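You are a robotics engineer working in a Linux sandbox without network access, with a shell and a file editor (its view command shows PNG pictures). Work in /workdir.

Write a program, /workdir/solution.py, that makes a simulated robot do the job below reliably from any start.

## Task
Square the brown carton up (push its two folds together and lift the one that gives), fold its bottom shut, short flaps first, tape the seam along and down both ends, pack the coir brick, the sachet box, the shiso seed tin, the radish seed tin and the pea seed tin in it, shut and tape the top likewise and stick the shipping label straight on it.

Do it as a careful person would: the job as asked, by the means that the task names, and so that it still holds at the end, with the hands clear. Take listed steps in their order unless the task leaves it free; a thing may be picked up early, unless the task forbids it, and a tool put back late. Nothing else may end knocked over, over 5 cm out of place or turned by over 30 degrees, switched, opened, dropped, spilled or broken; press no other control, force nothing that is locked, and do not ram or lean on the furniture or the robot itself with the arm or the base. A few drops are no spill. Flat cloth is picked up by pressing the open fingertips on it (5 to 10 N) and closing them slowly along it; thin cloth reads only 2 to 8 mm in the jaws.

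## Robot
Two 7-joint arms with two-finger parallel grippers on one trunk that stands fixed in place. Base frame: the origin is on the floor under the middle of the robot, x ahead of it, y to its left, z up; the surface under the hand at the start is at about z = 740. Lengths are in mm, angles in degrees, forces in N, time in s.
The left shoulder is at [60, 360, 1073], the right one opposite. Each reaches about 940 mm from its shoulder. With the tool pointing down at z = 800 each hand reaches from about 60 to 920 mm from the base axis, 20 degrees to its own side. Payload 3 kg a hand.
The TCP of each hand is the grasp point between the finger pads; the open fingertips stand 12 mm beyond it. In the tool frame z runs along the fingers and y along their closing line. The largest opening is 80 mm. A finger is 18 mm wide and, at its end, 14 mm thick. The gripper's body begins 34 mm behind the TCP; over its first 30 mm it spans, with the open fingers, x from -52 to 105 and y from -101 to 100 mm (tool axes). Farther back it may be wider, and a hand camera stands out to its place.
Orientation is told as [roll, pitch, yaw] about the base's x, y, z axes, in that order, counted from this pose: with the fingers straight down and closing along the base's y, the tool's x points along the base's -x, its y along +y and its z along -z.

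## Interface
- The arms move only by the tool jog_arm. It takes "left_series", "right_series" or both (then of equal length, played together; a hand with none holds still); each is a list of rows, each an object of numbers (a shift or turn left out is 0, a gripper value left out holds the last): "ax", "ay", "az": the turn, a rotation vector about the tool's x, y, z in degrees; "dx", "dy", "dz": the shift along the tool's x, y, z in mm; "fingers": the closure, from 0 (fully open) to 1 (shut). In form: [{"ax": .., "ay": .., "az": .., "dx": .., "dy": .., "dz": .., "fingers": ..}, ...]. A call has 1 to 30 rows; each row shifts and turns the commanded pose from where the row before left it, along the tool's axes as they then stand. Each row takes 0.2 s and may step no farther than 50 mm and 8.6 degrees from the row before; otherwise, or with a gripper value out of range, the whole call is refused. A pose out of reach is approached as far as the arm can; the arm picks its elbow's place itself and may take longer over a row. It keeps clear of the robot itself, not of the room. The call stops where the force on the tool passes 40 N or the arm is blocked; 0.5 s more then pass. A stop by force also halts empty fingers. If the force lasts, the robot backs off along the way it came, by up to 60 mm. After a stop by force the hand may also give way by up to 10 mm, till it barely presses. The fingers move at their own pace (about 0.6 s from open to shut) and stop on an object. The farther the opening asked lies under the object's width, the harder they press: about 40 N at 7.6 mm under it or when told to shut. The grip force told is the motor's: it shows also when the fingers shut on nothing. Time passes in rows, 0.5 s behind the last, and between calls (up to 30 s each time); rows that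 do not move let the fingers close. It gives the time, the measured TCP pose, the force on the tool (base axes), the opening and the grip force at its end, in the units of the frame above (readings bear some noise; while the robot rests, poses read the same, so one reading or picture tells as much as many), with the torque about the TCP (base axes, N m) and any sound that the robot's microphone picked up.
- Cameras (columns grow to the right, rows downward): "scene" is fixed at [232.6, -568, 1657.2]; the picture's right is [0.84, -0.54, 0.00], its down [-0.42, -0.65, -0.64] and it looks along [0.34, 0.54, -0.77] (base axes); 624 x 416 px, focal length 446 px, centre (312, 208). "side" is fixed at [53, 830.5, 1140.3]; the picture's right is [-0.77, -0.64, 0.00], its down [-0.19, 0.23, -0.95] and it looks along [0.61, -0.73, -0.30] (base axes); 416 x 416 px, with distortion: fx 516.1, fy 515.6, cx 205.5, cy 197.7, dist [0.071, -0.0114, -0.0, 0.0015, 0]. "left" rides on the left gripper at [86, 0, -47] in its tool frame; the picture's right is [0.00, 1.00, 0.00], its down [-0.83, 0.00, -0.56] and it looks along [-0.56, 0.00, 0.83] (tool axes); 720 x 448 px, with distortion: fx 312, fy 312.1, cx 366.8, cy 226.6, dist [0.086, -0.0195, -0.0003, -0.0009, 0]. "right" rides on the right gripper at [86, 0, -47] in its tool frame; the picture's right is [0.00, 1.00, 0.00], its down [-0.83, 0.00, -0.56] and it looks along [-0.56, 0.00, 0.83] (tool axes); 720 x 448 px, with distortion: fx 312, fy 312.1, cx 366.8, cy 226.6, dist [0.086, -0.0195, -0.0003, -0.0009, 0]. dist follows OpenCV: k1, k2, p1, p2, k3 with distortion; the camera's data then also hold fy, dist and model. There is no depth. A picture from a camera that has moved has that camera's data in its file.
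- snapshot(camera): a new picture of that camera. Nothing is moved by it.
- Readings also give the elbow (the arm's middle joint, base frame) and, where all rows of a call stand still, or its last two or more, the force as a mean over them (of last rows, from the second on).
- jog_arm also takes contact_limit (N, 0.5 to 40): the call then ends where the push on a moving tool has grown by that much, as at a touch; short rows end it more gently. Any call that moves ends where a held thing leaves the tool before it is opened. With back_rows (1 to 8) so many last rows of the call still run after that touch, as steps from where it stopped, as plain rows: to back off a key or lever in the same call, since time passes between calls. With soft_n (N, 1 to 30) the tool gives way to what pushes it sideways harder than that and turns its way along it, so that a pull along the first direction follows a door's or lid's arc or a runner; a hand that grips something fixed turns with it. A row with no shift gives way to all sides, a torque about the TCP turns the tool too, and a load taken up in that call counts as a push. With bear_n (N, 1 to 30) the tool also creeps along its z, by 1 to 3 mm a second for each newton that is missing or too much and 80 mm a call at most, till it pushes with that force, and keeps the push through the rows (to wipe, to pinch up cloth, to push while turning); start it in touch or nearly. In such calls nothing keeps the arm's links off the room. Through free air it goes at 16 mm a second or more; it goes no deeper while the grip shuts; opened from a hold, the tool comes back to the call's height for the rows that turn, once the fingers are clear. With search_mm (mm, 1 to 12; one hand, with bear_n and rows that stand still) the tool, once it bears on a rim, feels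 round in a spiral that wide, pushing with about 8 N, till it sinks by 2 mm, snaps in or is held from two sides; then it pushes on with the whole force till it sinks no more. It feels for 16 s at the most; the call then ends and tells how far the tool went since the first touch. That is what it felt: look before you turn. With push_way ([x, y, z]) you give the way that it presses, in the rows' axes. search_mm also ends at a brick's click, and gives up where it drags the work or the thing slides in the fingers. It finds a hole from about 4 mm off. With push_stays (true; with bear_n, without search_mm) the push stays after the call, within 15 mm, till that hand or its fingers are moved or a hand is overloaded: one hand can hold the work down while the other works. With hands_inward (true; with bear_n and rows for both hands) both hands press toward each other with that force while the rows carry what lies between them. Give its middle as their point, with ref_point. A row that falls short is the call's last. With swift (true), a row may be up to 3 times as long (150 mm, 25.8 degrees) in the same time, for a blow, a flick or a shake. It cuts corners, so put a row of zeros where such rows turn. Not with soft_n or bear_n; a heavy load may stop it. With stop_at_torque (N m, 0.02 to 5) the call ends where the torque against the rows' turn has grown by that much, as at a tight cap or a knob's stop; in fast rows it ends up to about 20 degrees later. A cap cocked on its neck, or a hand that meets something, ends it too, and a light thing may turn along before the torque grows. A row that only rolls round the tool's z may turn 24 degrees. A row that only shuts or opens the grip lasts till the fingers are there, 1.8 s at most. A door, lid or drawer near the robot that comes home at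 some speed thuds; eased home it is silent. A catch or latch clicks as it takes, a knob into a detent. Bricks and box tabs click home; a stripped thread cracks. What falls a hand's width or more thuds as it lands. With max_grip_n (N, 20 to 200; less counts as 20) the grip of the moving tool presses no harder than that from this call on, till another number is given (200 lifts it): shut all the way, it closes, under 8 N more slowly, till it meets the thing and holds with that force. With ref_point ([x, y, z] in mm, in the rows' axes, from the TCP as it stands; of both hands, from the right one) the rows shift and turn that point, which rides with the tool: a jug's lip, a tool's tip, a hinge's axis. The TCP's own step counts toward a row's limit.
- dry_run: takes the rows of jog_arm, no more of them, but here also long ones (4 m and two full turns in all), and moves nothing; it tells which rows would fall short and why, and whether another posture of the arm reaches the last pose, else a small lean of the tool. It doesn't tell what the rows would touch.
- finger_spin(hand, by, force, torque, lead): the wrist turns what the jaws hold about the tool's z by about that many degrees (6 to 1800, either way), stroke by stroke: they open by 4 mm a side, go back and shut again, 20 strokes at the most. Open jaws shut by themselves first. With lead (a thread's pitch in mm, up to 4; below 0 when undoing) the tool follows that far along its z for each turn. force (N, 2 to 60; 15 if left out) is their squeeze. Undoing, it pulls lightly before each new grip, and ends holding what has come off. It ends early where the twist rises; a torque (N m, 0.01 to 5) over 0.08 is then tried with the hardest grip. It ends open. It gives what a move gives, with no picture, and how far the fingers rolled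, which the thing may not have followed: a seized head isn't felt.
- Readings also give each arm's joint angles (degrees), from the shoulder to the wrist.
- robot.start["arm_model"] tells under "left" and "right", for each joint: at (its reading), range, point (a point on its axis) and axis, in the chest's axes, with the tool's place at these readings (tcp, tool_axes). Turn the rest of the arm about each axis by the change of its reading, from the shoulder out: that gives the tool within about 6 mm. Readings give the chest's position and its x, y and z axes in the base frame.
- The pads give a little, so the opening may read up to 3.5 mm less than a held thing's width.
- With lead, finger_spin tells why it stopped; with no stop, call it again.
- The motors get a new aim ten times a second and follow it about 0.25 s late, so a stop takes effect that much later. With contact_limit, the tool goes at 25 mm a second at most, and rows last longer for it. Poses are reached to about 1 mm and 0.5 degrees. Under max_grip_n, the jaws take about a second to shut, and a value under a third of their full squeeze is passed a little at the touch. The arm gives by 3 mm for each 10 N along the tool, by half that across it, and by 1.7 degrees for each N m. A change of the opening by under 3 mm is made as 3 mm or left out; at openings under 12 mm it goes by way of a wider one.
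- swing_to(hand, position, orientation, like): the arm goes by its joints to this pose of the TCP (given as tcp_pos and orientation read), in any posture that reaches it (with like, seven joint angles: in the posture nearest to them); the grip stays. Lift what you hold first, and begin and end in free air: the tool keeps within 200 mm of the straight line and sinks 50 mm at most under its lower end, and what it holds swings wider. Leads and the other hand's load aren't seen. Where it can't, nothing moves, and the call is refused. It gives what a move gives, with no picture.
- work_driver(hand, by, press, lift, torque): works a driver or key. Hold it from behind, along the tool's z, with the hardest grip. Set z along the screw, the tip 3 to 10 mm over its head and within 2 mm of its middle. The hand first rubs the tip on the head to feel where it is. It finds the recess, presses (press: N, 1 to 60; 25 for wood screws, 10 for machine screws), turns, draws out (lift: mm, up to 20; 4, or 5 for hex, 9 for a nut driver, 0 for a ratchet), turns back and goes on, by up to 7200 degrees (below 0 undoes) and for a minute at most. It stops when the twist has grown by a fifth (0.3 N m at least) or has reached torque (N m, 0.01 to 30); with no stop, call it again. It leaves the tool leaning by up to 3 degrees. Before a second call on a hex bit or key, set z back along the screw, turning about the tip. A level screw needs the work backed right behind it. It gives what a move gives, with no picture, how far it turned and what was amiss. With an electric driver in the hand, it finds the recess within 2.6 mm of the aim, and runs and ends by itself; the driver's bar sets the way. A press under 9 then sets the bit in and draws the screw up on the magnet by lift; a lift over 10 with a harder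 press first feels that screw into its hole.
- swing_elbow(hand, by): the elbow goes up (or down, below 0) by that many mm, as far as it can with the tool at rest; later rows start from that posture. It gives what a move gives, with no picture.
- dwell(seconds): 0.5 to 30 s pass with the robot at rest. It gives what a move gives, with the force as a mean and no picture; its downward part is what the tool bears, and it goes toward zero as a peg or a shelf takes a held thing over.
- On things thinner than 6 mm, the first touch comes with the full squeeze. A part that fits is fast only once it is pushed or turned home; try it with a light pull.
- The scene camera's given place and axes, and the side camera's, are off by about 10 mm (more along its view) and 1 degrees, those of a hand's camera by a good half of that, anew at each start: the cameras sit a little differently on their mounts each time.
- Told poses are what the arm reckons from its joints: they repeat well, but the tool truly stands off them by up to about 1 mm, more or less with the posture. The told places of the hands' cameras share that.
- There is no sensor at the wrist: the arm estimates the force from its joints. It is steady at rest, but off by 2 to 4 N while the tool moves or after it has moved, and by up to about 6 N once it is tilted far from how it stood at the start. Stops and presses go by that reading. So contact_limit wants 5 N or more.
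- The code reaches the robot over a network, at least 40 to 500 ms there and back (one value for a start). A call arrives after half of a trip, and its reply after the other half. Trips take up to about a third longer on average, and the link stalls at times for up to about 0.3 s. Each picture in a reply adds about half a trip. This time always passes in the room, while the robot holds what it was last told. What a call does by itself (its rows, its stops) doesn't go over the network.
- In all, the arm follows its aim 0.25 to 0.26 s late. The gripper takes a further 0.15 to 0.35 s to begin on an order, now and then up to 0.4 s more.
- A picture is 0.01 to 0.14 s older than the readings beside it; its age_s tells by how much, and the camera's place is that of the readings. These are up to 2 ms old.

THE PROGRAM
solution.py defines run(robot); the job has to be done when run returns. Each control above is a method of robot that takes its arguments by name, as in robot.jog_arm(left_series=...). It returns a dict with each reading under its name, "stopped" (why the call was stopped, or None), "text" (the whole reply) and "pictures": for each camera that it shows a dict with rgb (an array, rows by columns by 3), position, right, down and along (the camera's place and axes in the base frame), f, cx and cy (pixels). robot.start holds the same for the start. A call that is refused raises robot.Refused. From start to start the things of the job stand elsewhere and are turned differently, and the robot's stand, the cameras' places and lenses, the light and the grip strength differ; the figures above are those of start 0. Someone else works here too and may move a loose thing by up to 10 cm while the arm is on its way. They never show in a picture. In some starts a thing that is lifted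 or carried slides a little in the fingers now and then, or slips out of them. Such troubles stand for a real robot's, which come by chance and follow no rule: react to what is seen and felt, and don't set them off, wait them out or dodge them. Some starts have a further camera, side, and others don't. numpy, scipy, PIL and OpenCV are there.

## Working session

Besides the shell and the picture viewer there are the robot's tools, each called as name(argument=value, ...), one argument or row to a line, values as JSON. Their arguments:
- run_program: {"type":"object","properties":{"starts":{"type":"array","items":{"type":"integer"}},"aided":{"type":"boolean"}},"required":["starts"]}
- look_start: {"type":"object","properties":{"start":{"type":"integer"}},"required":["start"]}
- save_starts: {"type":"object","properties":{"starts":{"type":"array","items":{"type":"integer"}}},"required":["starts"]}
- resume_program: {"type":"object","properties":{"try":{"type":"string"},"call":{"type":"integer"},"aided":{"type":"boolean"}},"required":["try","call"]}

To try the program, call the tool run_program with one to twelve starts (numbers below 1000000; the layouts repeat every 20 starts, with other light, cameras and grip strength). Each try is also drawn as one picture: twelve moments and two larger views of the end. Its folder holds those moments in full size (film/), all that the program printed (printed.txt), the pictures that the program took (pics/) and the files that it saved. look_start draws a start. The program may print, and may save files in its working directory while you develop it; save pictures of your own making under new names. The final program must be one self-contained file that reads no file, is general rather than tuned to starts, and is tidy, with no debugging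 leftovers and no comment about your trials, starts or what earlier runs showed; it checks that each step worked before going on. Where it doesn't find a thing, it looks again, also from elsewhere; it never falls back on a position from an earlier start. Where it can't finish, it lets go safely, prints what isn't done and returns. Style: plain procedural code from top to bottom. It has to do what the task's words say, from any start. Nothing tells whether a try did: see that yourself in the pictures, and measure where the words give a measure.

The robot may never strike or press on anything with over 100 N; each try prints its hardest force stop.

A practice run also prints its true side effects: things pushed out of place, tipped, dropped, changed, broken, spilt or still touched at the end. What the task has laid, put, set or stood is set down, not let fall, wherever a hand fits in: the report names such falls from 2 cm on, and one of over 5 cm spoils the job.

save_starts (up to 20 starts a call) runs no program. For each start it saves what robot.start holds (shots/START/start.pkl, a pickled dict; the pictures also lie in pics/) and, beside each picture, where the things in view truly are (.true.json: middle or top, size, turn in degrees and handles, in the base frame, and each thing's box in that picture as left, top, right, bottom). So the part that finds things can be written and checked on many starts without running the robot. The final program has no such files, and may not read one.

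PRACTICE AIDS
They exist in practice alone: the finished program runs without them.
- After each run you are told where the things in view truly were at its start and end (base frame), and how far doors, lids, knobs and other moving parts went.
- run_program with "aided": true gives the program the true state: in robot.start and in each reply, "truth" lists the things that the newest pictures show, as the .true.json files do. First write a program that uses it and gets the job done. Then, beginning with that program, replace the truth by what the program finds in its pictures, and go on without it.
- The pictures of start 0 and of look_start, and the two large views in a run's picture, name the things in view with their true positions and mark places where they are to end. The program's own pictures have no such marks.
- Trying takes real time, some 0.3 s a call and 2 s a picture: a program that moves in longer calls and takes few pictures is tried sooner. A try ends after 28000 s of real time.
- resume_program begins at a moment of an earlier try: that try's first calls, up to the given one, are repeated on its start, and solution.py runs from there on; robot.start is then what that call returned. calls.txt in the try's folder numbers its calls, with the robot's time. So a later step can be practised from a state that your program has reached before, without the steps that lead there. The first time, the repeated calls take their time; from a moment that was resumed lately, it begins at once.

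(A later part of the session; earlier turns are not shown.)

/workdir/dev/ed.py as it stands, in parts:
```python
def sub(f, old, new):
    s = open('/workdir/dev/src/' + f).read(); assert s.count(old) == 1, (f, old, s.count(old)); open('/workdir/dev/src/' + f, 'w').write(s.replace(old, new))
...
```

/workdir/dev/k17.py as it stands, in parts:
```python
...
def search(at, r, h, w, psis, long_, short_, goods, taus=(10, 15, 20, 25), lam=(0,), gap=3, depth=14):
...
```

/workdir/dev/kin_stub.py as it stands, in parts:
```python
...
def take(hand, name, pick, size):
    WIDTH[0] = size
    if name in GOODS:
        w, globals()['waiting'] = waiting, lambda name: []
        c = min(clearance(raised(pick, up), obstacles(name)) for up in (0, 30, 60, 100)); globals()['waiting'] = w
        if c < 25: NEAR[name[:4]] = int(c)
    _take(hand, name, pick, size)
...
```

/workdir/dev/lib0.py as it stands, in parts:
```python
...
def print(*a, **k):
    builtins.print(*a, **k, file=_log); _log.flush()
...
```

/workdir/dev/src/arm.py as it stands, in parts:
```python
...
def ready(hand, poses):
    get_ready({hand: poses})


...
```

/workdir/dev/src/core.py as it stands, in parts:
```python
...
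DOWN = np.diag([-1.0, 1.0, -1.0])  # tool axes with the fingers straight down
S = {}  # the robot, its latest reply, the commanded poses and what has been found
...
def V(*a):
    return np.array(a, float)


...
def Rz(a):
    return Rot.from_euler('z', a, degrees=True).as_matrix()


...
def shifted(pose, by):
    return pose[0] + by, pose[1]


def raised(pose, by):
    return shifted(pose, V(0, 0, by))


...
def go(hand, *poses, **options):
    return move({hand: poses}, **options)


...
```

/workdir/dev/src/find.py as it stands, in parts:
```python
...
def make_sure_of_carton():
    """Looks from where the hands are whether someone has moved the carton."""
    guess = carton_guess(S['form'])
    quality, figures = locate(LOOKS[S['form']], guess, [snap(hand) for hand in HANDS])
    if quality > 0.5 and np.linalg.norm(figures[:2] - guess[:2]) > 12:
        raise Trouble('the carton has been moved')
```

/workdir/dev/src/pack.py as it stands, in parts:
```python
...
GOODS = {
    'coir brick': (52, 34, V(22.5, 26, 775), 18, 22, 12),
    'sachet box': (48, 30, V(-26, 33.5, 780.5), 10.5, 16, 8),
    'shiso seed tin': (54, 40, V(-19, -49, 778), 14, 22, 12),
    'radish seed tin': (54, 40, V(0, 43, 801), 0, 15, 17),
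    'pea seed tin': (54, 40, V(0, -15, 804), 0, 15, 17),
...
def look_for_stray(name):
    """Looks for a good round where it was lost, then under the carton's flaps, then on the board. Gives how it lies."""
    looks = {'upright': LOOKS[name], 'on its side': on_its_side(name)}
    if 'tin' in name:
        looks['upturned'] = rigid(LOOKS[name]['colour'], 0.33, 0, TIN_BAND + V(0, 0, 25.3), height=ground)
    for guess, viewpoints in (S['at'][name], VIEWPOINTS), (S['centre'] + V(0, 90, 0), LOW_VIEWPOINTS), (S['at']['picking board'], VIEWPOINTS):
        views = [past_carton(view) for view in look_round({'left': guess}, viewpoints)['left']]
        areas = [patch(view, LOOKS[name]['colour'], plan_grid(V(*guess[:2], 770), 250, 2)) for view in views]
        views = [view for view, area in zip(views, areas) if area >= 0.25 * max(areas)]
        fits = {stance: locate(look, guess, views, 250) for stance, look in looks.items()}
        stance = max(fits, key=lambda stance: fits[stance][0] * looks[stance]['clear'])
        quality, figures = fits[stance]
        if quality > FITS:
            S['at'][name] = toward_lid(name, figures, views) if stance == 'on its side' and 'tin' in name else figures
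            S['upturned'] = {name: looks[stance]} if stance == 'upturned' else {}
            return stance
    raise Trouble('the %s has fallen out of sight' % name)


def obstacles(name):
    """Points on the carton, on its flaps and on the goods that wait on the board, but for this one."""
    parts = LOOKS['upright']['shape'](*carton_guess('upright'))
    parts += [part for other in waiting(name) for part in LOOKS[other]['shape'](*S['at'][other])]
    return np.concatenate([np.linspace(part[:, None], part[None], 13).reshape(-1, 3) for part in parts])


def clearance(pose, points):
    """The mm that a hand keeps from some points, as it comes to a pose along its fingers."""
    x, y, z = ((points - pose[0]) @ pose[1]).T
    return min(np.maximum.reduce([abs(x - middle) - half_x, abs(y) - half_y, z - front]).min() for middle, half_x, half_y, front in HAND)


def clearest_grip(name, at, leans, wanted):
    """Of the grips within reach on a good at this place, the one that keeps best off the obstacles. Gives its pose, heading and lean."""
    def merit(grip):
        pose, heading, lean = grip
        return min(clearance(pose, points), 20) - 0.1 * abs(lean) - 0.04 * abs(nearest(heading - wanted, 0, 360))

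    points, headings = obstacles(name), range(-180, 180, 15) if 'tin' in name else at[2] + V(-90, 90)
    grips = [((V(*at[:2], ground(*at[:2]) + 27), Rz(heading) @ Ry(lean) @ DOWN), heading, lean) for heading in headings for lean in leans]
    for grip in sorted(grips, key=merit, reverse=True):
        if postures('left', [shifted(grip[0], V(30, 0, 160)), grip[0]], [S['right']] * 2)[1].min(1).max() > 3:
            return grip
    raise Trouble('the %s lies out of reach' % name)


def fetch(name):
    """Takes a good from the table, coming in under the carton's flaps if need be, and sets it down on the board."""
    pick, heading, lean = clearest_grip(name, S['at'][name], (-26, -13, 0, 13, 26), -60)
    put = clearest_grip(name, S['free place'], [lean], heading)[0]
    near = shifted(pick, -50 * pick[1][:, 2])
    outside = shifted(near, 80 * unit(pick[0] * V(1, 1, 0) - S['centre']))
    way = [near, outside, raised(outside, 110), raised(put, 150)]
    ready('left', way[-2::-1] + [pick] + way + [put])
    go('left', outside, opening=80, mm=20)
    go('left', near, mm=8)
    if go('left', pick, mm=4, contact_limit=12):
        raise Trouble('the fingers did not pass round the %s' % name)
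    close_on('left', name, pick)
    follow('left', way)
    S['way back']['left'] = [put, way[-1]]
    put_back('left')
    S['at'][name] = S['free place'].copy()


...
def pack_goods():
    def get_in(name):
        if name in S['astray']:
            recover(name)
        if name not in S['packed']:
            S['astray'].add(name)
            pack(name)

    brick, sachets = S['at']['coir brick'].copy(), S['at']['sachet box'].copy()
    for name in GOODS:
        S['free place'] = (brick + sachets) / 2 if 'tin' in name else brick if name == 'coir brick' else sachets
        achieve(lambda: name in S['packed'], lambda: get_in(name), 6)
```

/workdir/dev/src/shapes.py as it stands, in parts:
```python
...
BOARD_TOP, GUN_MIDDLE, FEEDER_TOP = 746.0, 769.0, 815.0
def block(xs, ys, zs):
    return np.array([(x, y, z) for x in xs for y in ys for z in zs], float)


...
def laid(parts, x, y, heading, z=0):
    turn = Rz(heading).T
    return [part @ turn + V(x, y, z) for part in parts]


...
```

```bash
cd /workdir/dev/src; cat tape.py label.py dbg.py
```

```text
# ---------------------------------------------------------------- taping

# The gun's axes: x from the handle to the head, z up as it lies on the table.
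ROLL, ROLLER = V(36, 9.5, 0), V(141, -50, 0)
TAIL = (V(-128, -18, 2), Ry(20) @ DOWN)
GRIP = (V(-44, -18, 3), Ry(-30) @ Rz(180) @ DOWN)
ON_ITS_HEAD = np.column_stack([V(0, 0, -1), V(1, 0, 0), V(0, -1, 0)])


def on_gun(figures, grip):
    return within(lying_at(figures, GUN_MIDDLE), grip)


def gun_at(box, x, z, lean):
    """The right hand's pose with the gun's roller over the carton's middle line and the handle leaning outward."""
    G = Ry(lean) @ ON_ITS_HEAD
    return within(box, within((V(x, 0, z) - G @ ROLLER, G), GRIP))


def clear_of_feeder(gun, margin):
    """The nearest place for the gun at which the hand that takes it keeps off the label and its feeder."""
    for step in range(13):
        moved = gun + V(-3 * step, 4 * step, np.clip(-gun[2], -2 * step, 2 * step))
        x, y = on_gun(moved, flat(V(-44, -120, 0), 0))[0][:2] - S['at']['label'][:2] + V(margin, -margin)
        if y > 68 or x < -62 or (y > 50 and x < -38):
            break
    return moved


def drag_gun(to):
    """Slides the gun over the table by the end of its handle."""
    last = on_gun(to, TAIL)
    way = approach('right', 'tape gun', 44, lambda gun: [raised(on_gun(gun, TAIL), up) for up in (250, 170, 0)] + [last, raised(last, 100)])
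    reach_round('right', 'tape gun', way[2])
    set_opening(['right'], 0)
    go('right', last, mm=8, deg=3)
    set_opening(['right'], 44)
    go('right', raised(last, 50), raised(last, 170))
    was = S['at']['tape gun']
    find('right', 'tape gun', to, [snap('right')])
    S['gun shifted by'] = S['gun shifted by'] + S['at']['tape gun'] - was


def gun_is_free():
    return np.array_equal(clear_of_feeder(S['at']['tape gun'], -1), S['at']['tape gun'])


def look_for_gun():
    """Finds the gun after it has left the fingers, and notes how far that is from where it was taken."""
    guess, was = S['at']['tape gun'], S['gun taken at']
    quality, figures = locate(dict(LOOKS['tape gun'], turn=180), guess, look_round({'right': guess}, VIEWPOINTS)['right'], 250)
    if quality < FITS:
        raise Trouble('the gun has fallen out of sight')
    S['at']['tape gun'] = V(*figures[:2], nearest(figures[2], was[2], 360))
    S['gun shifted by'] = S['gun shifted by'] + S['at']['tape gun'] - was
    S['astray'].remove('tape gun')


def return_gun():
    """Slides the gun back to its place, if the robot has left it elsewhere."""
    achieve(lambda: 'tape gun' not in S['astray'], look_for_gun)
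    achieve(lambda: np.linalg.norm(S['gun shifted by'] * V(1, 1, 1.3)) < 36, lambda: drag_gun(S['at']['tape gun'] - S['gun shifted by']))


def feel_for(pose_at, toward):
    """Closes the gap between the roller and the carton till the gun pushes on it, and by 3 mm more. Gives the gap reached."""
    for i, gap in enumerate(np.arange(9, -13, -1.5)):
        go('right', *[pose_at(gap)] * 4, mm=5)
        if i == 1:
            free = force('right')
        if i > 1 and (free - force('right')) @ toward > 2.5:
            go('right', pose_at(gap - 3), mm=2)
            settle()
            return gap - 3
    raise Trouble('the roller touched nothing')


def roll_tape(box):
    """Rolls tape on to the end wall, from below up to its edge, and on along the seam past its middle."""
    top, wall = S['top'], HALF_LENGTH + 12
    go('right', gun_at(box, 140, top - 30, 48), mm=10)
    x = wall + feel_for(lambda gap: gun_at(box, wall + gap, top - 30, 48), box[1] @ V(-1, 0, 0))
    go('right', gun_at(box, x, top - 56, 48), mm=5)
    go('right', gun_at(box, x, top - 2, 48), mm=5)
    go('right', gun_at(box, x + 13, top + 5, 48), gun_at(box, wall, top + 28, 34), gun_at(box, 105, top + 28, 20), mm=10, deg=4)
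    z = top + 12 + feel_for(lambda gap: gun_at(box, 105, top + 12 + gap, 20), V(0, 0, -1))
    go('right', gun_at(box, 110, z, 20), gun_at(box, -10, z, 20), mm=6)
    go('right', gun_at(box, -5, top + 40, 20), gun_at(box, 100, top + 60, 30), mm=15, deg=4)


def tape_half():
    """Holds the flaps shut with the left hand and tapes the half of the seam that lies to the right, and its end wall."""
    return_gun()
    achieve(gun_is_free, lambda: drag_gun(clear_of_feeder(S['at']['tape gun'], 3)))
    set_carton(WORKING)
    box, top = find_carton(), S['top']
    hold = within(box, place(Ry(-10) @ DOWN, V(9, 0, 12), V(-50, 0, top)))
    ready('left', [raised(hold, 120), raised(hold, -8)])
    make_sure_of_carton()
    go('left', raised(hold, 80), raised(hold, 20), opening=80, mm=8)
    go('left', raised(hold, -7.5), opening=64, mm=4)
    S['flaps'][LONG] = 90

    def way_for(gun):
        pick = on_gun(gun, GRIP)
        out = shifted(pick, V(max(455 - pick[0][0], 0), 0, 0))  # nearer than this, the arm cannot fold to pass its shoulder
        there = [pick, raised(out, 100), (V(box[0][0] + 50, gun[1] - 60, 1030), Rz(-90) @ GRIP[1]), gun_at(box, 170, top + 10, 48)]
        stroke = [gun_at(box, x, top + z, lean) for x, z, lean in ((130, -56, 48), (130, 0, 48), (105, 12, 20), (-10, 12, 20), (100, 60, 30))]
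        return [raised(out, 250), raised(out, 110)] + there + stroke + there[::-1]

    S['load']['right'] = [GRIP[1].T @ (at - GRIP[0]) for at in (V(36, 10, 0), V(115, -35, 0))]
    pick, *to_carton = approach('right', 'tape gun', 44, way_for)[2:6]
    if not gun_is_free():
        raise Trouble('the gun lies too near the feeder')
    S['gun taken at'] = S['at']['tape gun'].copy()
    take('right', 'tape gun', pick, 22)
    follow('right', to_carton)
    roll_tape(box)
    put_back('right')
    go('left', raised(hold, 30), mm=8)
    go('left', raised(hold, 120))


def taped_share(line, views):
    """The share of a line on the carton, given in its axes, that shows redder than the card to either side."""
    points = S['centre'] + (line[:, None] + np.outer((-44, -34, -17, -8, 44, 34, 17, 8), (0, 1, 0))) @ Rz(S['heading']).T
    colours = np.log(np.maximum([sample(cv2.GaussianBlur(view['rgb'], (0, 0), 0.8), project(view, points)) for view in views], 1))
    redness = (colours[..., 0] - colours[..., 1]).reshape(len(views), -1, 2, 2).mean(3)
    return ((redness[..., 1] - redness[..., 0]).max(0) > 0.04).mean()


def half_is_taped():
    return (flaps(LONG).min() > 60 and taped_share(block(range(0, 101, 10), (0,), (S['top'],)), S['views']) > 0.9
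            and taped_share(block((HALF_LENGTH,), (0,), S['top'] - V(10, 20, 30, 40)), S['views'][1:]) > 0.7)


def bare_half_is_next():
    find_carton()
    right, left = (taped_share(block(side * np.arange(30, 101, 10), (0,), (S['top'],)), S['views']) for side in (1, -1))
    return left > right


def tape_seam():
    achieve(half_is_taped, tape_half)
    return_gun()
    achieve(bare_half_is_next, turn_carton_round)
    achieve(half_is_taped, tape_half)
    return_gun()


# ---------------------------------------------------------------- labelling

def pinch(label, along, up, back=0, slide=(0, 0, 0)):
    """The right hand's pose with its fingertips over and under a label's near end, which slopes up toward the hand.

    slide tells how the label has slid and turned in the fingers."""
    turn = Rz(-slide[2])
    hand = place(turn @ Rz(35) @ frame(V(1, 0, 0), V(0, 1, 0)), V(0, 0, 12 + back), V(41, 0, 0) - turn @ V(41 + slide[0], slide[1], 0))
    return within(label, within((V(along, 0, up), Ry(45)), hand))


def dab(label, along, across, up, lean=0):
    """The left hand's pose with its fingertips over a place on the label, leaning away from the right hand."""
    R = Rz(35) @ frame(V(-sind(lean), 0, -cosd(lean)), V(1, 0, 0))
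    return within(label, place(R, V(0, 0, 12), V(along, across, up + 9 * sind(lean))))


def peel_label():
    """Lifts the label's free end with one finger, pinches it and peels it off the feeder."""
    def way_for(figures):
        label = lying_at(figures, FEEDER_TOP)
        way = [pinch(label, *at) for at in ((-31, 150, 40), (-31, 120, 40), (-31, -1, 40), (-31, -1), (-29, 22), (-29, 70), (-29, 150))]
        return way + [shifted(way[-1], V(0, 400, 0))]

    withdraw(*HANDS)
    way = approach('right', 'label', None, way_for)
    go('right', way[2], opening=34)
    go('right', way[3], mm=8)
    go('right', way[4], mm=3)
    set_opening(['right'], 0)
    S['pinching'] = True
    settle()
    go('right', way[5], mm=5)
    go('right', way[6])


def slide_of_label(patch, along, up):
    """Sees with the left hand's camera how the label, pinched over this place, lies in the right hand."""
    at, axes = within(patch, flat(V(along, 0, up), 0))
    held = dict(LOOKS['label'], spread=V(8, 8, 10, 4), shape=lambda x, y, heading, slope: [laid([LABEL], 41 + x, y, heading)[0] @ (axes @ Ry(slope)).T + at])
    for pose in (dab(patch, 95, 0, 150, 20), dab(patch, 130, 30, 170, 30)):
        ready('left', [pose, dab(patch, 34, 0, 0, 20)])
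        settle()
        quality, figures = locate(held, V(0, 0, 0, 53), [snap('left')], 20)
        if quality > 0.5:
            return figures[:3]
    S['pinching'] = False
    raise Trouble('the label is not in the fingers')


def lay_label(patch):
    """Lays the label on the carton, pins it there with the left hand and draws the right hand's fingers off it."""
    arc = [(50 - 85 * cosd(slope), 85 * sind(slope)) for slope in (53, 46, 39, 32, 28)]
    first = pinch(patch, *arc[0])
    ready('right', [raised(first, 90)] + [pinch(patch, *at) for at in arc] + [pinch(patch, *arc[-1], 40)])
    go('right', raised(first, 30), mm=20)
    slide = slide_of_label(patch, arc[0][0], arc[0][1] + 30)
    go('right', raised(pinch(patch, *arc[0], 0, slide), 10), mm=10, deg=4)
    go('right', *[pinch(patch, *at, 0, slide) for at in arc], mm=3)
    go('left', dab(patch, 80, 0, 110, 20), dab(patch, 40, 0, 25, 20), opening=0, mm=20)
    go('left', dab(patch, 36, 0, -3, 20), mm=3)
    set_opening(['right'], 14)
    S['pinching'] = False
    go('right', pinch(patch, *arc[-1], 40, slide), mm=3)
    go('right', raised(S['right'], 100))
    withdraw('right')
    go('left', dab(patch, 36, 0, 15, 20), mm=8)


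def label_patch():
    return within(find_carton(), flat(V(0, -34, S['top'] - 0.5), 0))


def stick_label():
    """Takes the label to the carton and dabs it down all over with the left hand's fingertips."""
    set_carton(LABELLING)
    patch = label_patch()
    if not S['pinching']:
        peel_label()
    lay_label(patch)
    for along in (36, 12, -12, -36):
        for across in (0, -24, 24):
            go('left', dab(patch, along, across, 6), mm=15)
            go('left', *[dab(patch, along, across, -2.5)] * 2, mm=2.2)
            go('left', dab(patch, along, across, 8), mm=8)
    go('left', dab(patch, 0, 0, 120))


def is_labelled():
    patch = label_patch()
    quality, figures = locate(rigid('white', 0.95, 24, LABEL + V(0, 0, S['top'])), V(*patch[0][:2], S['heading']), S['views'], 40)
    return quality > FITS and abs(figures[2] - S['heading']) < 5


# ---------------------------------------------------------------- dev only
import pickle, builtins, time as _time, traceback
np.set_printoptions(precision=1, suppress=True, linewidth=220)
_log = open('log.txt', 'w')
TR, SEEN, NCALL, DEPTH = {}, set(), [0], [0]
def trace(*a):
    builtins.print(' ' * DEPTH[0] + '#%d' % NCALL[0], *a, file=_log); _log.flush()
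def note(r):
    for t in r.get('truth') or []:
        o = TR.get(t['name']); TR[t['name']] = t; SEEN.add(t['name'])
        if o and 'centre' in t and not t['name'].startswith('brown carton ') and np.linalg.norm(V(*t['centre']) - o['centre']) > 12:
            d = min(np.linalg.norm(S[h][0] - c) for h in HANDS for c in (t['centre'], o['centre']))
            if d > (260 if 'carton' in t['name'] or 'gun' in t['name'] else 100) or 'board' in t['name']: trace('MOVED', t['name'], o['centre'], o.get('yaw'), '->', t['centre'], t.get('yaw'), t.get('tilt'))
class Spy:
    def __init__(self, robot):
        self.robot, self.Refused = robot, robot.Refused
        self.start = dict(robot.start); self.start.setdefault('arm_model', pickle.load(open('/workdir/shots/0/start.pkl', 'rb'))['arm_model'])
    def __getattr__(self, control):
        def call(**arguments):
            try: r = getattr(self.robot, control)(**arguments)
            except self.Refused as e:
                trace('refused', control, str(e)[:100]); raise
            NCALL[0] += 1; note(r)
            if control == 'snapshot':
                p = dict(r['pictures'][arguments['camera']]); p['truth'] = r.get('truth'); p['all'] = dict(TR)
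                p['reply'] = {k: v for k, v in S['reply'].items() if k not in ('pictures', 'truth', 'text')}
                p['S'] = {k: v for k, v in S.items() if k not in ('robot', 'reply', 'views', 'seen at', 'model', 'upturned')}
                stack = [f.name for f in traceback.extract_stack() if f.name not in ('<listcomp>', '<dictcomp>', 'wrapper', 'call', 'snap')]
                pickle.dump(p, open('p%04d%s_%s.pkl' % (NCALL[0], arguments['camera'][0], stack[-1]), 'wb'))
            else:
                SEEN.clear()
                ex = [l[:160] for l in r['text'].split('\n') if l and not l.startswith(('left_', 'right_', 'clock', 'chest', 'left joints', 'right joints'))]
                ex = [l for l in ex if not l.startswith('heard') or set(l[7:].split(', ')) - {'rip', 'snap'}]
                if ex: trace(ex)
            return r
        return call
def state():
    pickle.dump(({k: v for k, v in S.items() if k not in ('robot', 'reply', 'views', 'seen at', 'upturned')}, TR), open('state%d.pkl' % NCALL[0], 'wb'))
def restore(run, n):
    s, tr = pickle.load(open('/workdir/runs/%s/state%d.pkl' % (run, n), 'rb'))
    S.update(s); TR.update(tr); NCALL[0] = n
def true_carton():
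    c = TR.get('brown carton')
    fl = ' '.join('%s%s=%.0f' % (n.split()[2][:2], n.split()[3][0].upper(), t['now']) for n, t in sorted(TR.items()) if n.endswith('flap') and abs(t['now']) > 1.5 and n in SEEN)
    return c and 'true %s %s/%s %s' % (c['centre'], c['yaw'], c['tilt'], fl)
def wrap(name, after=None, enter=False):
    f = globals()[name]
    def wrapper(*a, **k):
        if enter:
            trace(name, *[x for x in a if isinstance(x, (str, int, float, slice))], 't=%.0f' % S['reply']['clock']); state(); DEPTH[0] += 1
        n = NCALL[0]
        try: r = f(*a, **k)
        except Trouble as e:
            if not getattr(e, 'told', 0):
                e.told = 1; trace('TROUBLE', e, [(x.name, x.lineno) for x in traceback.extract_tb(e.__traceback__) if x.name != 'wrapper'][:4], 'L', S['left'][0], force('left'), 'R', S['right'][0], force('right'))
                for cam in ('scene',): S['robot'].snapshot(camera=cam)
            raise
        finally: DEPTH[0] -= enter
        if after: after(r, n, *a, **k)
        return r
    globals()[name] = wrapper
for _n in 'survey lay_sheet_straight square_up stand_bottom_up stand_on_end stand_upright swivel splay_flaps raise_flaps fold_short_flaps drag_gun look_for_gun tape_half pack recover fetch stand_up stick_label let_go'.split() + globals().get('MORE', []):
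    wrap(_n, enter=True)
Q = [0]
def _q(r, n, *a, **k): Q[0] = r[0]
wrap('locate', _q)
_locate = locate
def locate(thing, guess, views, reach=130):
    r = _locate(thing, guess, views, reach)
    if reach == 60 and thing['colour'] != 'pale': trace('close look', thing['colour'], 'q %.2f' % r[0], r[1] - guess)
    return r
wrap('locate_carton', lambda r, n, *a: r[0] < .75 and (r[2] == S['form'] and 0 or trace('low', r[2], '%.2f' % r[0])))
wrap('find_carton', lambda r, n, *a: n != NCALL[0] and trace('carton', S['form'], carton_guess(S['form']), true_carton()))
def _found(r, n, hand, name, *a):
    t = TR.get({'tape gun': 'red tape gun', 'label': 'shipping label'}.get(name, name)); f = S['at'][name]
    e = t and V(*(f[:2] - t['centre'][:2]), 0 if 'tin' in name else nearest(f[2] - t['yaw'] - 90 * (name == 'label'), 0, 180))
    trace('found', name, 'q %.2f' % Q[0], f, 'err', e)
wrap('find', _found)
wrap('fit_all', lambda r, n, things, *a: len(things) > 1 and trace('calibrated', r[1][a[1][0]['hand']], '%.2f' % r[2]))
wrap('taped_share', lambda r, n, *a: r > 0 and r < 1 and trace('taped share %.2f' % r))
wrap('feel_for', lambda r, n, *a: trace('felt', r, force('right'), 'FL', force('left')))
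wrap('slide_of_label', lambda r, n, *a: trace('slide', r, 'q %.2f' % Q[0]))
wrap('is_labelled', lambda r, n: trace('labelled', r, 'q %.2f' % Q[0], TR.get('shipping label') and {k: TR['shipping label'][k] for k in ('centre', 'yaw', 'tilt')}))
def _packed(r, n, name, view):
    box = flat(S['centre'], S['heading'] - S['skew'] + 180)
    trace('in carton', r, [(m[:4], (box[1].T @ (V(*TR[m]['centre']) - box[0])).round().tolist(), TR[m]['tilt']) for m in GOODS if m in SEEN and TR[m]['centre'][1] < box[0][1] + 110])
wrap('shows_in_carton', _packed)
wrap('look_for_stray', lambda r, n, name: trace('stray', r, S['at'][name], 'q %.2f' % Q[0], 'true', {k: TR[name][k] for k in ('centre', 'yaw', 'tilt')}, 'local', Rz(-S['heading']) @ (V(*S['at'][name][:2], 0) - S['centre'])))
wrap('clearest_grip', lambda r, n, name, *a: trace('grip', r[1:], 'clear %.0f' % clearance(r[0], obstacles(name))))
_postures = postures
def postures(hand, poses, others, q=None):
    r = _postures(hand, poses, others, q)
    if q is None and r[1].min(1).max() < 3: trace('tight', hand, '%.0f/%d' % (r[1].min(1).max(), r[1][r[1].min(1).argmax()].argmin()))
    return r
_run = run
def run(robot):
    spy = Spy(robot); t0 = _time.process_time()
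    try:
        if 'trial' in globals():
            begin(spy); note(robot.start); trial()
        else: _run(spy)
    except Exception as e:
        trace('CRASH', ''.join(traceback.format_exc().splitlines(True)[-9:]))
    trace('END t=%.0f cpu %.0f' % (S['reply']['clock'], _time.process_time() - t0))
```

```bash
cd /workdir/dev; cat ed.py; cat kin.py | head -90; grep -hE "MOVED (coir|sachet|shiso|radish|pea)" /workdir/runs/*/log.txt | cut -c1-200 | sort | uniq | head -50
```

```text
def sub(f, old, new):
    s = open('/workdir/dev/src/' + f).read(); assert s.count(old) == 1, (f, old, s.count(old)); open('/workdir/dev/src/' + f, 'w').write(s.replace(old, new))
def cut(f, a, b, new):
    s = open('/workdir/dev/src/' + f).read(); i = s.index(a); j = s.index(b, i) if b else len(s); open('/workdir/dev/src/' + f, 'w').write(s[:i] + new + s[j:])
# whole job on a kinematic stand-in: python3 kin.py layouts [NAME=value ...]
import sys, pickle, inspect, os, warnings, collections
os.environ['OMP_NUM_THREADS'] = '1'; os.environ['OPENBLAS_NUM_THREADS'] = '1'; warnings.simplefilter('ignore')
from multiprocessing import Pool
def one(arg):
    s, sets = arg
    G = {}
    for f in 'core arm see fit shapes find hold square carry flaps tape pack label job'.split(): exec(compile(open('/workdir/dev/src/%s.py' % f).read(), f, 'exec'), G)
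    exec(compile(open('/workdir/dev/kin_stub.py').read(), 'stub', 'exec'), G)
    for a in sets: exec(a, G)
    return G['simulate'](s)
if __name__ == '__main__':
    L = pickle.load(open('/workdir/dev/layouts.pkl', 'rb'))
    ss = sorted(L) if sys.argv[1] == 'all' else eval('[%s]' % sys.argv[1])
    with Pool(2) as p:
        for out in p.imap(one, [(s, sys.argv[2:]) for s in ss]): print(out, flush=True)
  #1002 MOVED coir brick [551.0, -125.0, 763.0] -49.0 -> [554.0, -68.0, 765.0] -52.0 5
  #1002 MOVED radish seed tin [556.0, -156.0, 798.0] -36.0 -> [558.0, -98.0, 800.0] -39.0 5
  #1002 MOVED sachet box [583.0, -171.0, 761.0] -48.0 -> [583.0, -115.0, 763.0] -51.0 7
  #1002 MOVED shiso seed tin [636.0, -111.0, 766.0] -109.0 -> [639.0, -57.0, 767.0] -111.0 6
  #863 MOVED coir brick [506.0, -101.0, 763.0] -49.0 -> [516.0, -111.0, 763.0] -50.0 6
  #863 MOVED radish seed tin [510.0, -132.0, 798.0] -34.0 -> [522.0, -143.0, 798.0] -36.0 6
  #863 MOVED sachet box [537.0, -149.0, 762.0] -48.0 -> [549.0, -159.0, 761.0] -48.0 7
  #863 MOVED shiso seed tin [591.0, -89.0, 766.0] -107.0 -> [601.0, -98.0, 766.0] -107.0 5
  #864 MOVED coir brick [516.0, -111.0, 763.0] -50.0 -> [551.0, -66.0, 768.0] -51.0 7
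  #864 MOVED radish seed tin [522.0, -143.0, 798.0] -36.0 -> [557.0, -97.0, 803.0] -37.0 6
  #864 MOVED sachet box [549.0, -159.0, 761.0] -48.0 -> [582.0, -114.0, 766.0] -48.0 7
  #864 MOVED shiso seed tin [601.0, -98.0, 766.0] -107.0 -> [635.0, -53.0, 767.0] -108.0 6
  #924 MOVED sachet box [497.0, -234.0, 761.0] -47.0 -> [508.0, -272.0, 761.0] -47.0 6
  #946 MOVED coir brick [553.0, -64.0, 763.0] -50.0 -> [551.0, -124.0, 763.0] -49.0 6
  #946 MOVED radish seed tin [558.0, -96.0, 798.0] -37.0 -> [556.0, -155.0, 798.0] -36.0 6
  #946 MOVED sachet box [584.0, -111.0, 761.0] -49.0 -> [582.0, -171.0, 761.0] -48.0 6
  #946 MOVED shiso seed tin [638.0, -52.0, 766.0] -110.0 -> [635.0, -110.0, 766.0] -109.0 5
  #968 MOVED coir brick [453.0, 28.0, 763.0] 135.0 -> [447.0, 15.0, 763.0] 136.0 6
  #968 MOVED sachet box [485.0, -15.0, 761.0] -45.0 -> [479.0, -27.0, 761.0] -45.0 7
 #512 MOVED coir brick [443.0, 349.0, 763.0] 25.0 -> [473.0, 348.0, 763.0] 26.0 0
 #612 MOVED pea seed tin [730.0, 351.0, 766.0] -27.0 -> [680.0, 349.0, 766.0] -31.0 0
 #620 MOVED pea seed tin [730.0, 351.0, 766.0] -27.0 -> [680.0, 349.0, 766.0] -31.0 0
 #743 MOVED sachet box [669.0, 1.0, 755.0] -126.0 -> [688.0, 21.0, 755.0] -126.0 0
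 #789 MOVED coir brick [544.0, -7.0, 763.0] -141.0 -> [527.0, 3.0, 763.0] -96.0 6
 #789 MOVED radish seed tin [576.0, -5.0, 798.0] -95.0 -> [548.0, 27.0, 798.0] -50.0 5
 #789 MOVED sachet box [593.0, 23.0, 762.0] -140.0 -> [541.0, 59.0, 762.0] -95.0 8
 #789 MOVED shiso seed tin [535.0, 79.0, 766.0] -166.0 -> [460.0, 59.0, 766.0] -121.0 6
 #790 MOVED coir brick [527.0, 3.0, 763.0] -96.0 -> [549.0, -8.0, 763.0] -52.0 6
 #790 MOVED sachet box [541.0, 59.0, 762.0] -95.0 -> [520.0, 43.0, 762.0] -52.0 8
 #807 MOVED sachet box [524.0, -49.0, 762.0] 177.0 -> [540.0, -29.0, 762.0] -138.0 8
 #828 MOVED coir brick [488.0, -56.0, 763.0] -140.0 -> [558.0, -52.0, 763.0] -95.0 5
 #828 MOVED shiso seed tin [482.0, 29.0, 766.0] 50.0 -> [494.0, 4.0, 766.0] 95.0 6
 #829 MOVED shiso seed tin [494.0, 4.0, 766.0] 95.0 -> [480.0, -4.0, 766.0] 139.0 6
 #838 MOVED sachet box [565.0, -31.0, 762.0] 176.0 -> [582.0, -8.0, 762.0] -139.0 8
 #843 MOVED pea seed tin [563.0, 81.0, 767.0] -38.0 -> [654.0, 342.0, 766.0] -39.0 0
 #857 MOVED coir brick [532.0, -37.0, 763.0] 40.0 -> [590.0, -33.0, 763.0] 85.0 6
 #857 MOVED pea seed tin [525.0, 9.0, 803.0] -55.0 -> [553.0, -5.0, 803.0] -11.0 8
 #857 MOVED shiso seed tin [524.0, 48.0, 766.0] -136.0 -> [524.0, 23.0, 766.0] -92.0 6
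 #871 MOVED sachet box [491.0, 7.0, 761.0] 176.0 -> [505.0, 8.0, 761.0] -139.0 7
 #879 MOVED coir brick [495.0, 24.0, 763.0] -141.0 -> [520.0, 29.0, 763.0] -100.0 6
 #879 MOVED radish seed tin [528.0, 27.0, 798.0] 160.0 -> [542.0, 54.0, 798.0] -158.0 5
 #879 MOVED sachet box [544.0, 53.0, 761.0] -141.0 -> [538.0, 84.0, 761.0] -99.0 7
 #879 MOVED shiso seed tin [487.0, 110.0, 766.0] 96.0 -> [457.0, 89.0, 766.0] 137.0 6
 #880 MOVED coir brick [520.0, 29.0, 763.0] -100.0 -> [535.0, 54.0, 763.0] -52.0 6
 #880 MOVED pea seed tin [484.0, 61.0, 803.0] -144.0 -> [487.0, 48.0, 803.0] -97.0 8
 #880 MOVED sachet box [538.0, 84.0, 761.0] -99.0 -> [507.0, 103.0, 761.0] -52.0 7
 #880 MOVED shiso seed tin [457.0, 89.0, 766.0] 137.0 -> [449.0, 48.0, 766.0] -176.0 6
 #890 MOVED coir brick [449.0, 2.0, 763.0] 177.0 -> [464.0, 29.0, 763.0] 132.0 6
 #890 MOVED shiso seed tin [499.0, 69.0, 766.0] 52.0 -> [547.0, 41.0, 766.0] 7.0 5
 #909 MOVED sachet box [507.0, -3.0, 762.0] 176.0 -> [512.0, 14.0, 762.0] -139.0 8
```

```bash
cd /workdir/dev; cat > /tmp/gaps.py <<'E'
import glob, re, numpy as np
names=['coir brick','sachet box','shiso seed tin','radish seed tin','pea seed tin']
def outline(n,f):
    if 'tin' in n:
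        a=np.radians(np.arange(0,360,5)); return np.c_[f[0]+27*np.cos(a),f[1]+27*np.sin(a)]
    hx,hy=(26,50) if 'coir' in n else (24,42.5)
    t=np.linspace(-1,1,30); p=np.vstack([np.c_[t*hx,0*t+hy],np.c_[t*hx,0*t-hy],np.c_[0*t+hx,t*hy],np.c_[0*t-hx,t*hy]])
    c,s=np.cos(np.radians(f[2])),np.sin(np.radians(f[2])); return p@np.array([[c,s],[-s,c]])+f[:2]
for d in sorted(glob.glob('/workdir/runs/1[01]*_start*/log.txt')):
    at={}
    for l in open(d):
        m=re.search(r'found (.*) q [\d.]+ \[(.*?)\]',l)
        if m and m.group(1) in names:
            n=m.group(1); f=np.array(m.group(2).split(),float)
            if n in at and np.linalg.norm(f[:2]-at[n][:2])>12:
                g=[(round(np.linalg.norm(outline(n,f)[:,None]-outline(o,at[o]),axis=2).min()),o[:4]) for o in names[names.index(n)+1:] if o in at]
                print(d.split('/')[3],n,(f-at[n]).round(),min(g) if g else None)
            at[n]=f
E
python3 /tmp/gaps.py
```

```text
108_start30 radish seed tin [ 88. -63.  88.] None
108_start30 radish seed tin [-13. -54. -78.] None
113_start212 pea seed tin [-80.  -4.  -0.] None
113_start212 pea seed tin [-102. -275.   -2.] None
114_start212 pea seed tin [-80.  -3.  -1.] None
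117_start212 sachet box [ 91. 110.   7.] None
117_start212 sachet box [  24. -392.   89.] None
117_start212 sachet box [54. 59.  0.] None
117_start212 shiso seed tin [ 31. 186. -38.] None
117_start212 radish seed tin [-112. -444.    0.] None
118_start212 pea seed tin [-80.  -3.  -1.] None
118_start212 pea seed tin [  0. -21.  -1.] None
118_start212 pea seed tin [-52. 123. -33.] None
119_start205 sachet box [-129.   35.    7.] None
119_start205 shiso seed tin [-180.  -46.   77.] None
119_start205 radish seed tin [-93. -72.  76.] None
119_start205 pea seed tin [ -3. -95.  79.] None
```

```bash
cd /workdir/dev; sed -i "s#runs/1\[01\]\*_start#runs/*_start#" /tmp/gaps.py; python3 /tmp/gaps.py | tail -50; ls /workdir/runs | tail -60 | tr '\n' ' '
```

```text
108_start30 radish seed tin [ 88. -63.  88.] None
108_start30 radish seed tin [-13. -54. -78.] None
113_start212 pea seed tin [-80.  -4.  -0.] None
113_start212 pea seed tin [-102. -275.   -2.] None
114_start212 pea seed tin [-80.  -3.  -1.] None
117_start212 sachet box [ 91. 110.   7.] None
117_start212 sachet box [  24. -392.   89.] None
117_start212 sachet box [54. 59.  0.] None
117_start212 shiso seed tin [ 31. 186. -38.] None
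117_start212 radish seed tin [-112. -444.    0.] None
118_start212 pea seed tin [-80.  -3.  -1.] None
118_start212 pea seed tin [  0. -21.  -1.] None
118_start212 pea seed tin [-52. 123. -33.] None
119_start205 sachet box [-129.   35.    7.] None
119_start205 shiso seed tin [-180.  -46.   77.] None
119_start205 radish seed tin [-93. -72.  76.] None
119_start205 pea seed tin [ -3. -95.  79.] None
120_start205 coir brick [16. 24. -1.] None
120_start205 sachet box [-62.  42.   6.] None
094_start39 095_start22 095_start27 095_start30 095_start33 095_start34 096_start100 096_start101 096_start102 096_start103 096_start104 096_start105 096_start106 096_start107 096_start108 096_start109 097_start110 097_start111 097_start112 097_start113 097_start114 097_start115 097_start116 097_start117 097_start118 097_start119 098_start30 099_start30 100_start30 101_start22 101_start33 102_start22 103_start30 104_start30 105_start30 106_start30 107_start30 108_start30 109_start204 109_start207 109_start209 109_start213 110_start205 110_start207 110_start209 110_start213 111_start205 112_start205 112_start209 112_start212 112_start217 113_start212 114_start212 115_start300 115_start301 116_start212 117_start212 118_start212 119_start205 120_start205 
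```

```bash
cd /workdir/runs; ls -d 0[89]* | tr '\n' ' '; grep -lE "has been moved" */log.txt | tr '\n' ' '; grep -hE -A6 "TROUBLE the .* has been moved" 11[0-5]*/log.txt 109*/log.txt | cut -c1-180 | head -60
```

```text
080_start16 081_start16 082_start16 083_start16 084_start16 085_start16 086_start16 087_start16 088_start16 089_start10 089_start2 089_start5 090_start10 090_start2 090_start5 091_start5 092_start5 093_start5 094_start22 094_start27 094_start30 094_start33 094_start34 094_start39 095_start22 095_start27 095_start30 095_start33 095_start34 096_start100 096_start101 096_start102 096_start103 096_start104 096_start105 096_start106 096_start107 096_start108 096_start109 097_start110 097_start111 097_start112 097_start113 097_start114 097_start115 097_start116 097_start117 097_start118 097_start119 098_start30 099_start30 113_start212/log.txt 114_start212/log.txt 117_start212/log.txt 118_start212/log.txt  #622 TROUBLE the pea seed tin has been moved [('pack', 1411), ('take', 812), ('reach_round', 805)] L [732.8 353.5 825.6] [-0.2  1.  -0.8] R [ 521.1 -333.  1075. ] [-1.2  1.7 -0.4]
#623 let_go t=1076
#625 pack pea seed tin t=1080
 #632 carton upright [ 541.1 -102.9  -48.8   -0.7  -66.6  -67.4  -73.5  -70.2] true [483.0, -154.0, 792.0] 131.0/90 baT=-67 frT=-68 leT=-73 riT=-74
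 #637 found pea seed tin q 1.11 [650.8 347.9   0.4] err [ 0.8 -0.1  0. ]
 #643 found pea seed tin q 1.10 [651.2 348.4   0.4] err [1.2 0.4 0. ]
 #648 close look green q 1.11 [-0.1  0.3 -1.5]
--
 #614 TROUBLE the pea seed tin has been moved [('pack', 1411), ('take', 812), ('reach_round', 805)] L [732.9 353.4 825.6] [-0.9  0.6  1. ] R [ 520.5 -333.6 1075. ] [-0.7  0.5  0.1]
#615 let_go t=1064
#617 pack pea seed tin t=1069
 #623 found pea seed tin q 1.11 [650.9 348.3  -1.6] err [0.9 0.3 0. ]
 #629 found pea seed tin q 1.11 [651.  348.5  -0.1] err [1.  0.5 0. ]
 #632 close look green q 1.11 [ 0.   0.1 -1.9]
 #639 carried; in hand [ 1.3  2.2 16.5] 0
```

```bash
cd /workdir/dev; cat > e32.py <<'E'
from ed import *
sub('pack.py', '''def clearest_grip(name, at, leans, wanted):''', '''def free_place(name):
    """The figures of the nearest place on the board at which a good has room round it."""
    def merit(at):
        return min(np.linalg.norm(points - at, axis=1).min(), 75) - 0.2 * np.linalg.norm(at - S['at'][name][:2])

    board, points = S['at']['picking board'], obstacles(name)[:, :2]
    return V(*max(laid([block(range(-60, 61, 10), range(-90, 91, 10), (0,))], *board)[0][:, :2], key=merit), board[2])


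def clearest_grip(name, at, leans, wanted):''')
sub('pack.py', '''    put = clearest_grip(name, S['free place'], [lean], heading)[0]
''', '''    to = free_place(name)
    put = clearest_grip(name, to, [lean], heading)[0]
''')
sub('pack.py', '''    S['at'][name] = S['free place'].copy()
''', '''    S['at'][name] = to


def slide_free(name):
    """Slides a good, under the fingertips, away from whatever leaves the hand no room to take it."""
    at, to, points = S['at'][name], free_place(name), obstacles(name)
    presses = [(V(*at[:2], BOARD_TOP + GOODS[name][1] + 9), Rz(heading) @ DOWN) for heading in range(-90, 46, 15)]
    first = max(presses, key=lambda pose: clearance(pose, points[points[:, 2] > 800]))
    last = shifted(first, V(*(to - at)[:2], 0))
    ready('left', [raised(first, 150), first, last, raised(last, 150)])
    go('left', raised(first, 25), opening=0, mm=20)
    go('left', first, last, raised(last, 15), mm=4)
    go('left', raised(last, 150))
    S['at'][name] = V(*to[:2], at[2])
''')
sub('pack.py', '''    make_sure_of_carton()
    take('left', name, pick, size)
''', '''    if clearance(pick, points) < 0:
        return slide_free(name)
    make_sure_of_carton()
    take('left', name, pick, size)
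''')
sub('pack.py', '''    brick, sachets = S['at']['coir brick'].copy(), S['at']['sachet box'].copy()
    for name in GOODS:
        S['free place'] = (brick + sachets) / 2 if 'tin' in name else brick if name == 'coir brick' else sachets
''', '''    for name in GOODS:
''')
sub('dbg.py', 'recover fetch stand_up', 'recover fetch slide_free stand_up')
E
python3 e32.py; cat kin_stub.py
```

```text
import pickle, inspect, collections, os
LIMITS = ['q1', 'q2', 'q3', 'q4', 'q5', 'q6', 'q7', 'de', 'ms', 'co', 'tb', 'sh', 'aa', 'jp', 'AA']
START = pickle.load(open('/workdir/shots/0/start.pkl', 'rb'))
NCALL = [0]; SHOW = 7; W = {}; LOG = collections.OrderedDict(); COUNT = collections.Counter(); STAGE = ['']; NEAR = {}
UPTO = 99
class Fake:
    Refused = ValueError
    def __init__(self):
        self.q = {h: np.array(START[h + '_joint angles'], float) for h in HANDS}
        self.start = START; self.sg = {}
    def reply(self, text=''):
        r = dict(stopped=None, text=text, clock=0)
        for h in HANDS:
            p, R = self.pose[h]
            r.update({h + '_tcp_pos': p, h + '_orientation': Rot.from_matrix(R @ DOWN).as_euler('xyz', degrees=True), h + '_joint angles': self.q[h], h + '_force': V(0, 0, 0), h + '_gripper_width': WIDTH[0], h + '_grasp_force': 40})
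        return r
    def note(self, hands, miss):
        f, names = sys._getframe(2), []
        while f: names.append(f.f_code.co_name); f = f.f_back
        who = next(n for n in names if n not in ('act', 'move', 'go', 'both', 'ready', 'ready_both', 'get_ready', 'prepare', 'withdraw', 'work_flaps', 'carry', 'swing', '<genexpr>', 'set_opening', 'settle', 'approach'))
        balls = {h: limbs(h, self.q[h][None])[0] for h in HANDS}
        apart = min(np.linalg.norm(balls[h][:6, None] - balls[OTHER[h]][None, :], axis=2).min() for h in HANDS)
        for h in hands:
            l = np.r_[leeway(h, self.q[h][None], V(0, 0, 9999)[None])[0], -miss[h] if miss[h] > 3 else 120 * self.sg[h], (apart - 170) / 2]
            key = (STAGE[0], who[:9], h[0])
            if l.min() < LOG.get(key, (999,))[0]:
                D = np.linalg.norm(balls['left'][:, None] - balls['right'], axis=2); D[6:, 6:] = 999
                LOG[key] = (l.min(), LIMITS[l.argmin()] + (str([int(i) for i in np.unravel_index(D.argmin(), D.shape)]) + str([int(balls[k][1][1]) for k in HANDS]) if LIMITS[l.argmin()] == 'AA' else ''))
    def jog_arm(self, **k):
        NCALL[0] += 1
        hands = [h for h in HANDS if h + '_series' in k]
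        for i in range(len(k[hands[0] + '_series'])):
            miss = {}
            for h in hands:
                r = k[h + '_series'][i]; p, R = self.pose[h]
                self.pose[h] = p + R @ V(*[r.get(a, 0) for a in ('dx', 'dy', 'dz')]), R @ Rot.from_rotvec(np.radians([r.get(a, 0) for a in ('ax', 'ay', 'az')])).as_matrix()
                q = self.q[h][None]
                for t in fractions((p, R), self.pose[h], 10, 2): q, m, sg = solve(h, between((p, R), self.pose[h], t), q, 1)
                q, m, sg = solve(h, self.pose[h], q, 2)
                if m[0] > 3: q, m, sg = solve(h, self.pose[h], q, 4)
                self.q[h], miss[h] = q[0], m[0]; self.sg[h] = sg[0]
            if i % 3 == 0 or i == len(k[hands[0] + '_series']) - 1: self.note(hands, miss)
        return self.reply()
    def swing_to(self, hand, position, orientation, like):
        COUNT[hand] += 1; self.q[hand] = np.array(like)
        self.pose[hand] = V(*position), Rot.from_euler('xyz', orientation, degrees=True).as_matrix() @ DOWN
        return self.reply()
    def dwell(self, seconds): return self.reply()
import sys
def nothing(*a, **k): pass
snap = table_grey = make_sure_of_carton = nothing
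def bare_half_is_next(): find_carton(); return not TRUE['taped']
WIDTH = [50]
_take = take
def take(hand, name, pick, size):
    WIDTH[0] = size
    if name in GOODS:
        w, globals()['waiting'] = waiting, lambda name: []
        c = min(clearance(raised(pick, up), obstacles(name)) for up in (0, 30, 60, 100)); globals()['waiting'] = w
        if c < 25: NEAR[name[:4]] = int(c)
    _take(hand, name, pick, size)
def calibrate(hand, names, guess, views): return views
def shows_in_carton(*a): return True
TRUE = {}
def locate(thing, guess, views, reach=0):
    name = [n for n in LOOKS if LOOKS[n] is thing]
    return 1, TRUE[name[0]].copy() if name else guess
def locate_carton(form, views, *a):
    if 'flat' in TRUE: return 1, TRUE.pop('flat'), 'flat'
    return (1 if form == TRUE['form'] else 0), carton_guess(form), form
def after(name, then):
    f = globals()[name]
    def wrapper(*a, **k):
        r = f(*a, **k); then(*a, **k); return r
    globals()[name] = wrapper
for _n, _f in ('square_up', 'tube'), ('stand_bottom_up', 'bottom up'), ('stand_on_end', 'on end'), ('stand_upright', 'upright'):
    after(_n, lambda _f=_f: (TRUE.update(form=_f), S.update(flaps=np.zeros(4))))
after('tape_half', lambda: TRUE.update(taped=True))
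after('swivel', lambda *a, **k: k.get('ends') == -90 and TRUE.update(taped=False))
after('open_top', lambda: TRUE.update(taped=False))
after('stick_label', lambda: TRUE.update(labelled=True))
_drag = drag_gun
def drag_gun(to):
    global find
    f, n = find, [0]
    def find(hand, name, guess, views, reach=0):
        n[0] += 1
        if n[0] == 2: TRUE['tape gun'] = to.copy()
        f(hand, name, guess, views)
    NEAR.setdefault('drag', (to - S['at']['tape gun']).round().tolist())
    _drag(to); find = f
def half_is_taped(): find_carton(); return TRUE['taped']
def is_labelled(): find_carton(); return TRUE['labelled']
def feel_for(pose_at, toward): go('right', pose_at(0)); return 0
def simulate(s):
    W.update(pickle.load(open('/workdir/dev/layouts.pkl', 'rb'))[s])
    fig = lambda n, o=0: V(*W[n]['centre'][:2], nearest(W[n]['yaw'] + o, 0, 180))
    TRUE.update({n: fig(n) for n in [*GOODS, 'picking board']}, form='flat', taped=False, labelled=False, label=fig('shipping label', 90))
    TRUE['tape gun'] = V(*W['red tape gun']['centre'][:2], W['red tape gun']['yaw'])
    c = fig('brown carton', 90); TRUE['flat'] = c + Rz(c[2]) @ V(0, -75, 0)
    gun = TRUE['tape gun'].copy()
    robot = Fake(); begin(robot); robot.pose = {h: S[h] for h in HANDS}
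    for k, (what, step) in enumerate(STEPS[:UPTO]):
        STAGE[0] = str(k); step()
    return '%d L%s G%s %s spot %s sw %s: ' % (s, S['at']['label'][:2].astype(int), gun.astype(int), NEAR, S['spot'][:2].astype(int), list(COUNT.values())) + ', '.join('%s/%s/%s %.0f%s' % (*k, *v) for k, v in LOG.items() if v[0] < SHOW)
def verbose(stage, whos, hand='right'):
    np.set_printoptions(precision=0, suppress=True, linewidth=200)
    old = Fake.note
    def note(self, hands, miss):
        f, names = sys._getframe(1), []
        while f: names.append(f.f_code.co_name); f = f.f_back
        w = [n for n in names if n in whos]
        if STAGE[0] == stage and w and hand in hands: print(w[0], self.pose[hand][0], self.q[hand], '%.0f' % miss[hand])
        old(self, hands, miss)
    Fake.note = note

def plans():
    global postures
    old = postures
    def postures(hand, poses, others, q=None):
        r = old(hand, poses, others, q); i = r[1].min(1).argmax()
        print(STAGE[0], hand, 'direct' if q is not None else 'best', '%.0f%s' % (r[1][i].min(), LIMITS[r[1][i].argmin()]), r[0][i][0].round(), poses[-2][0].round())
        return r
```

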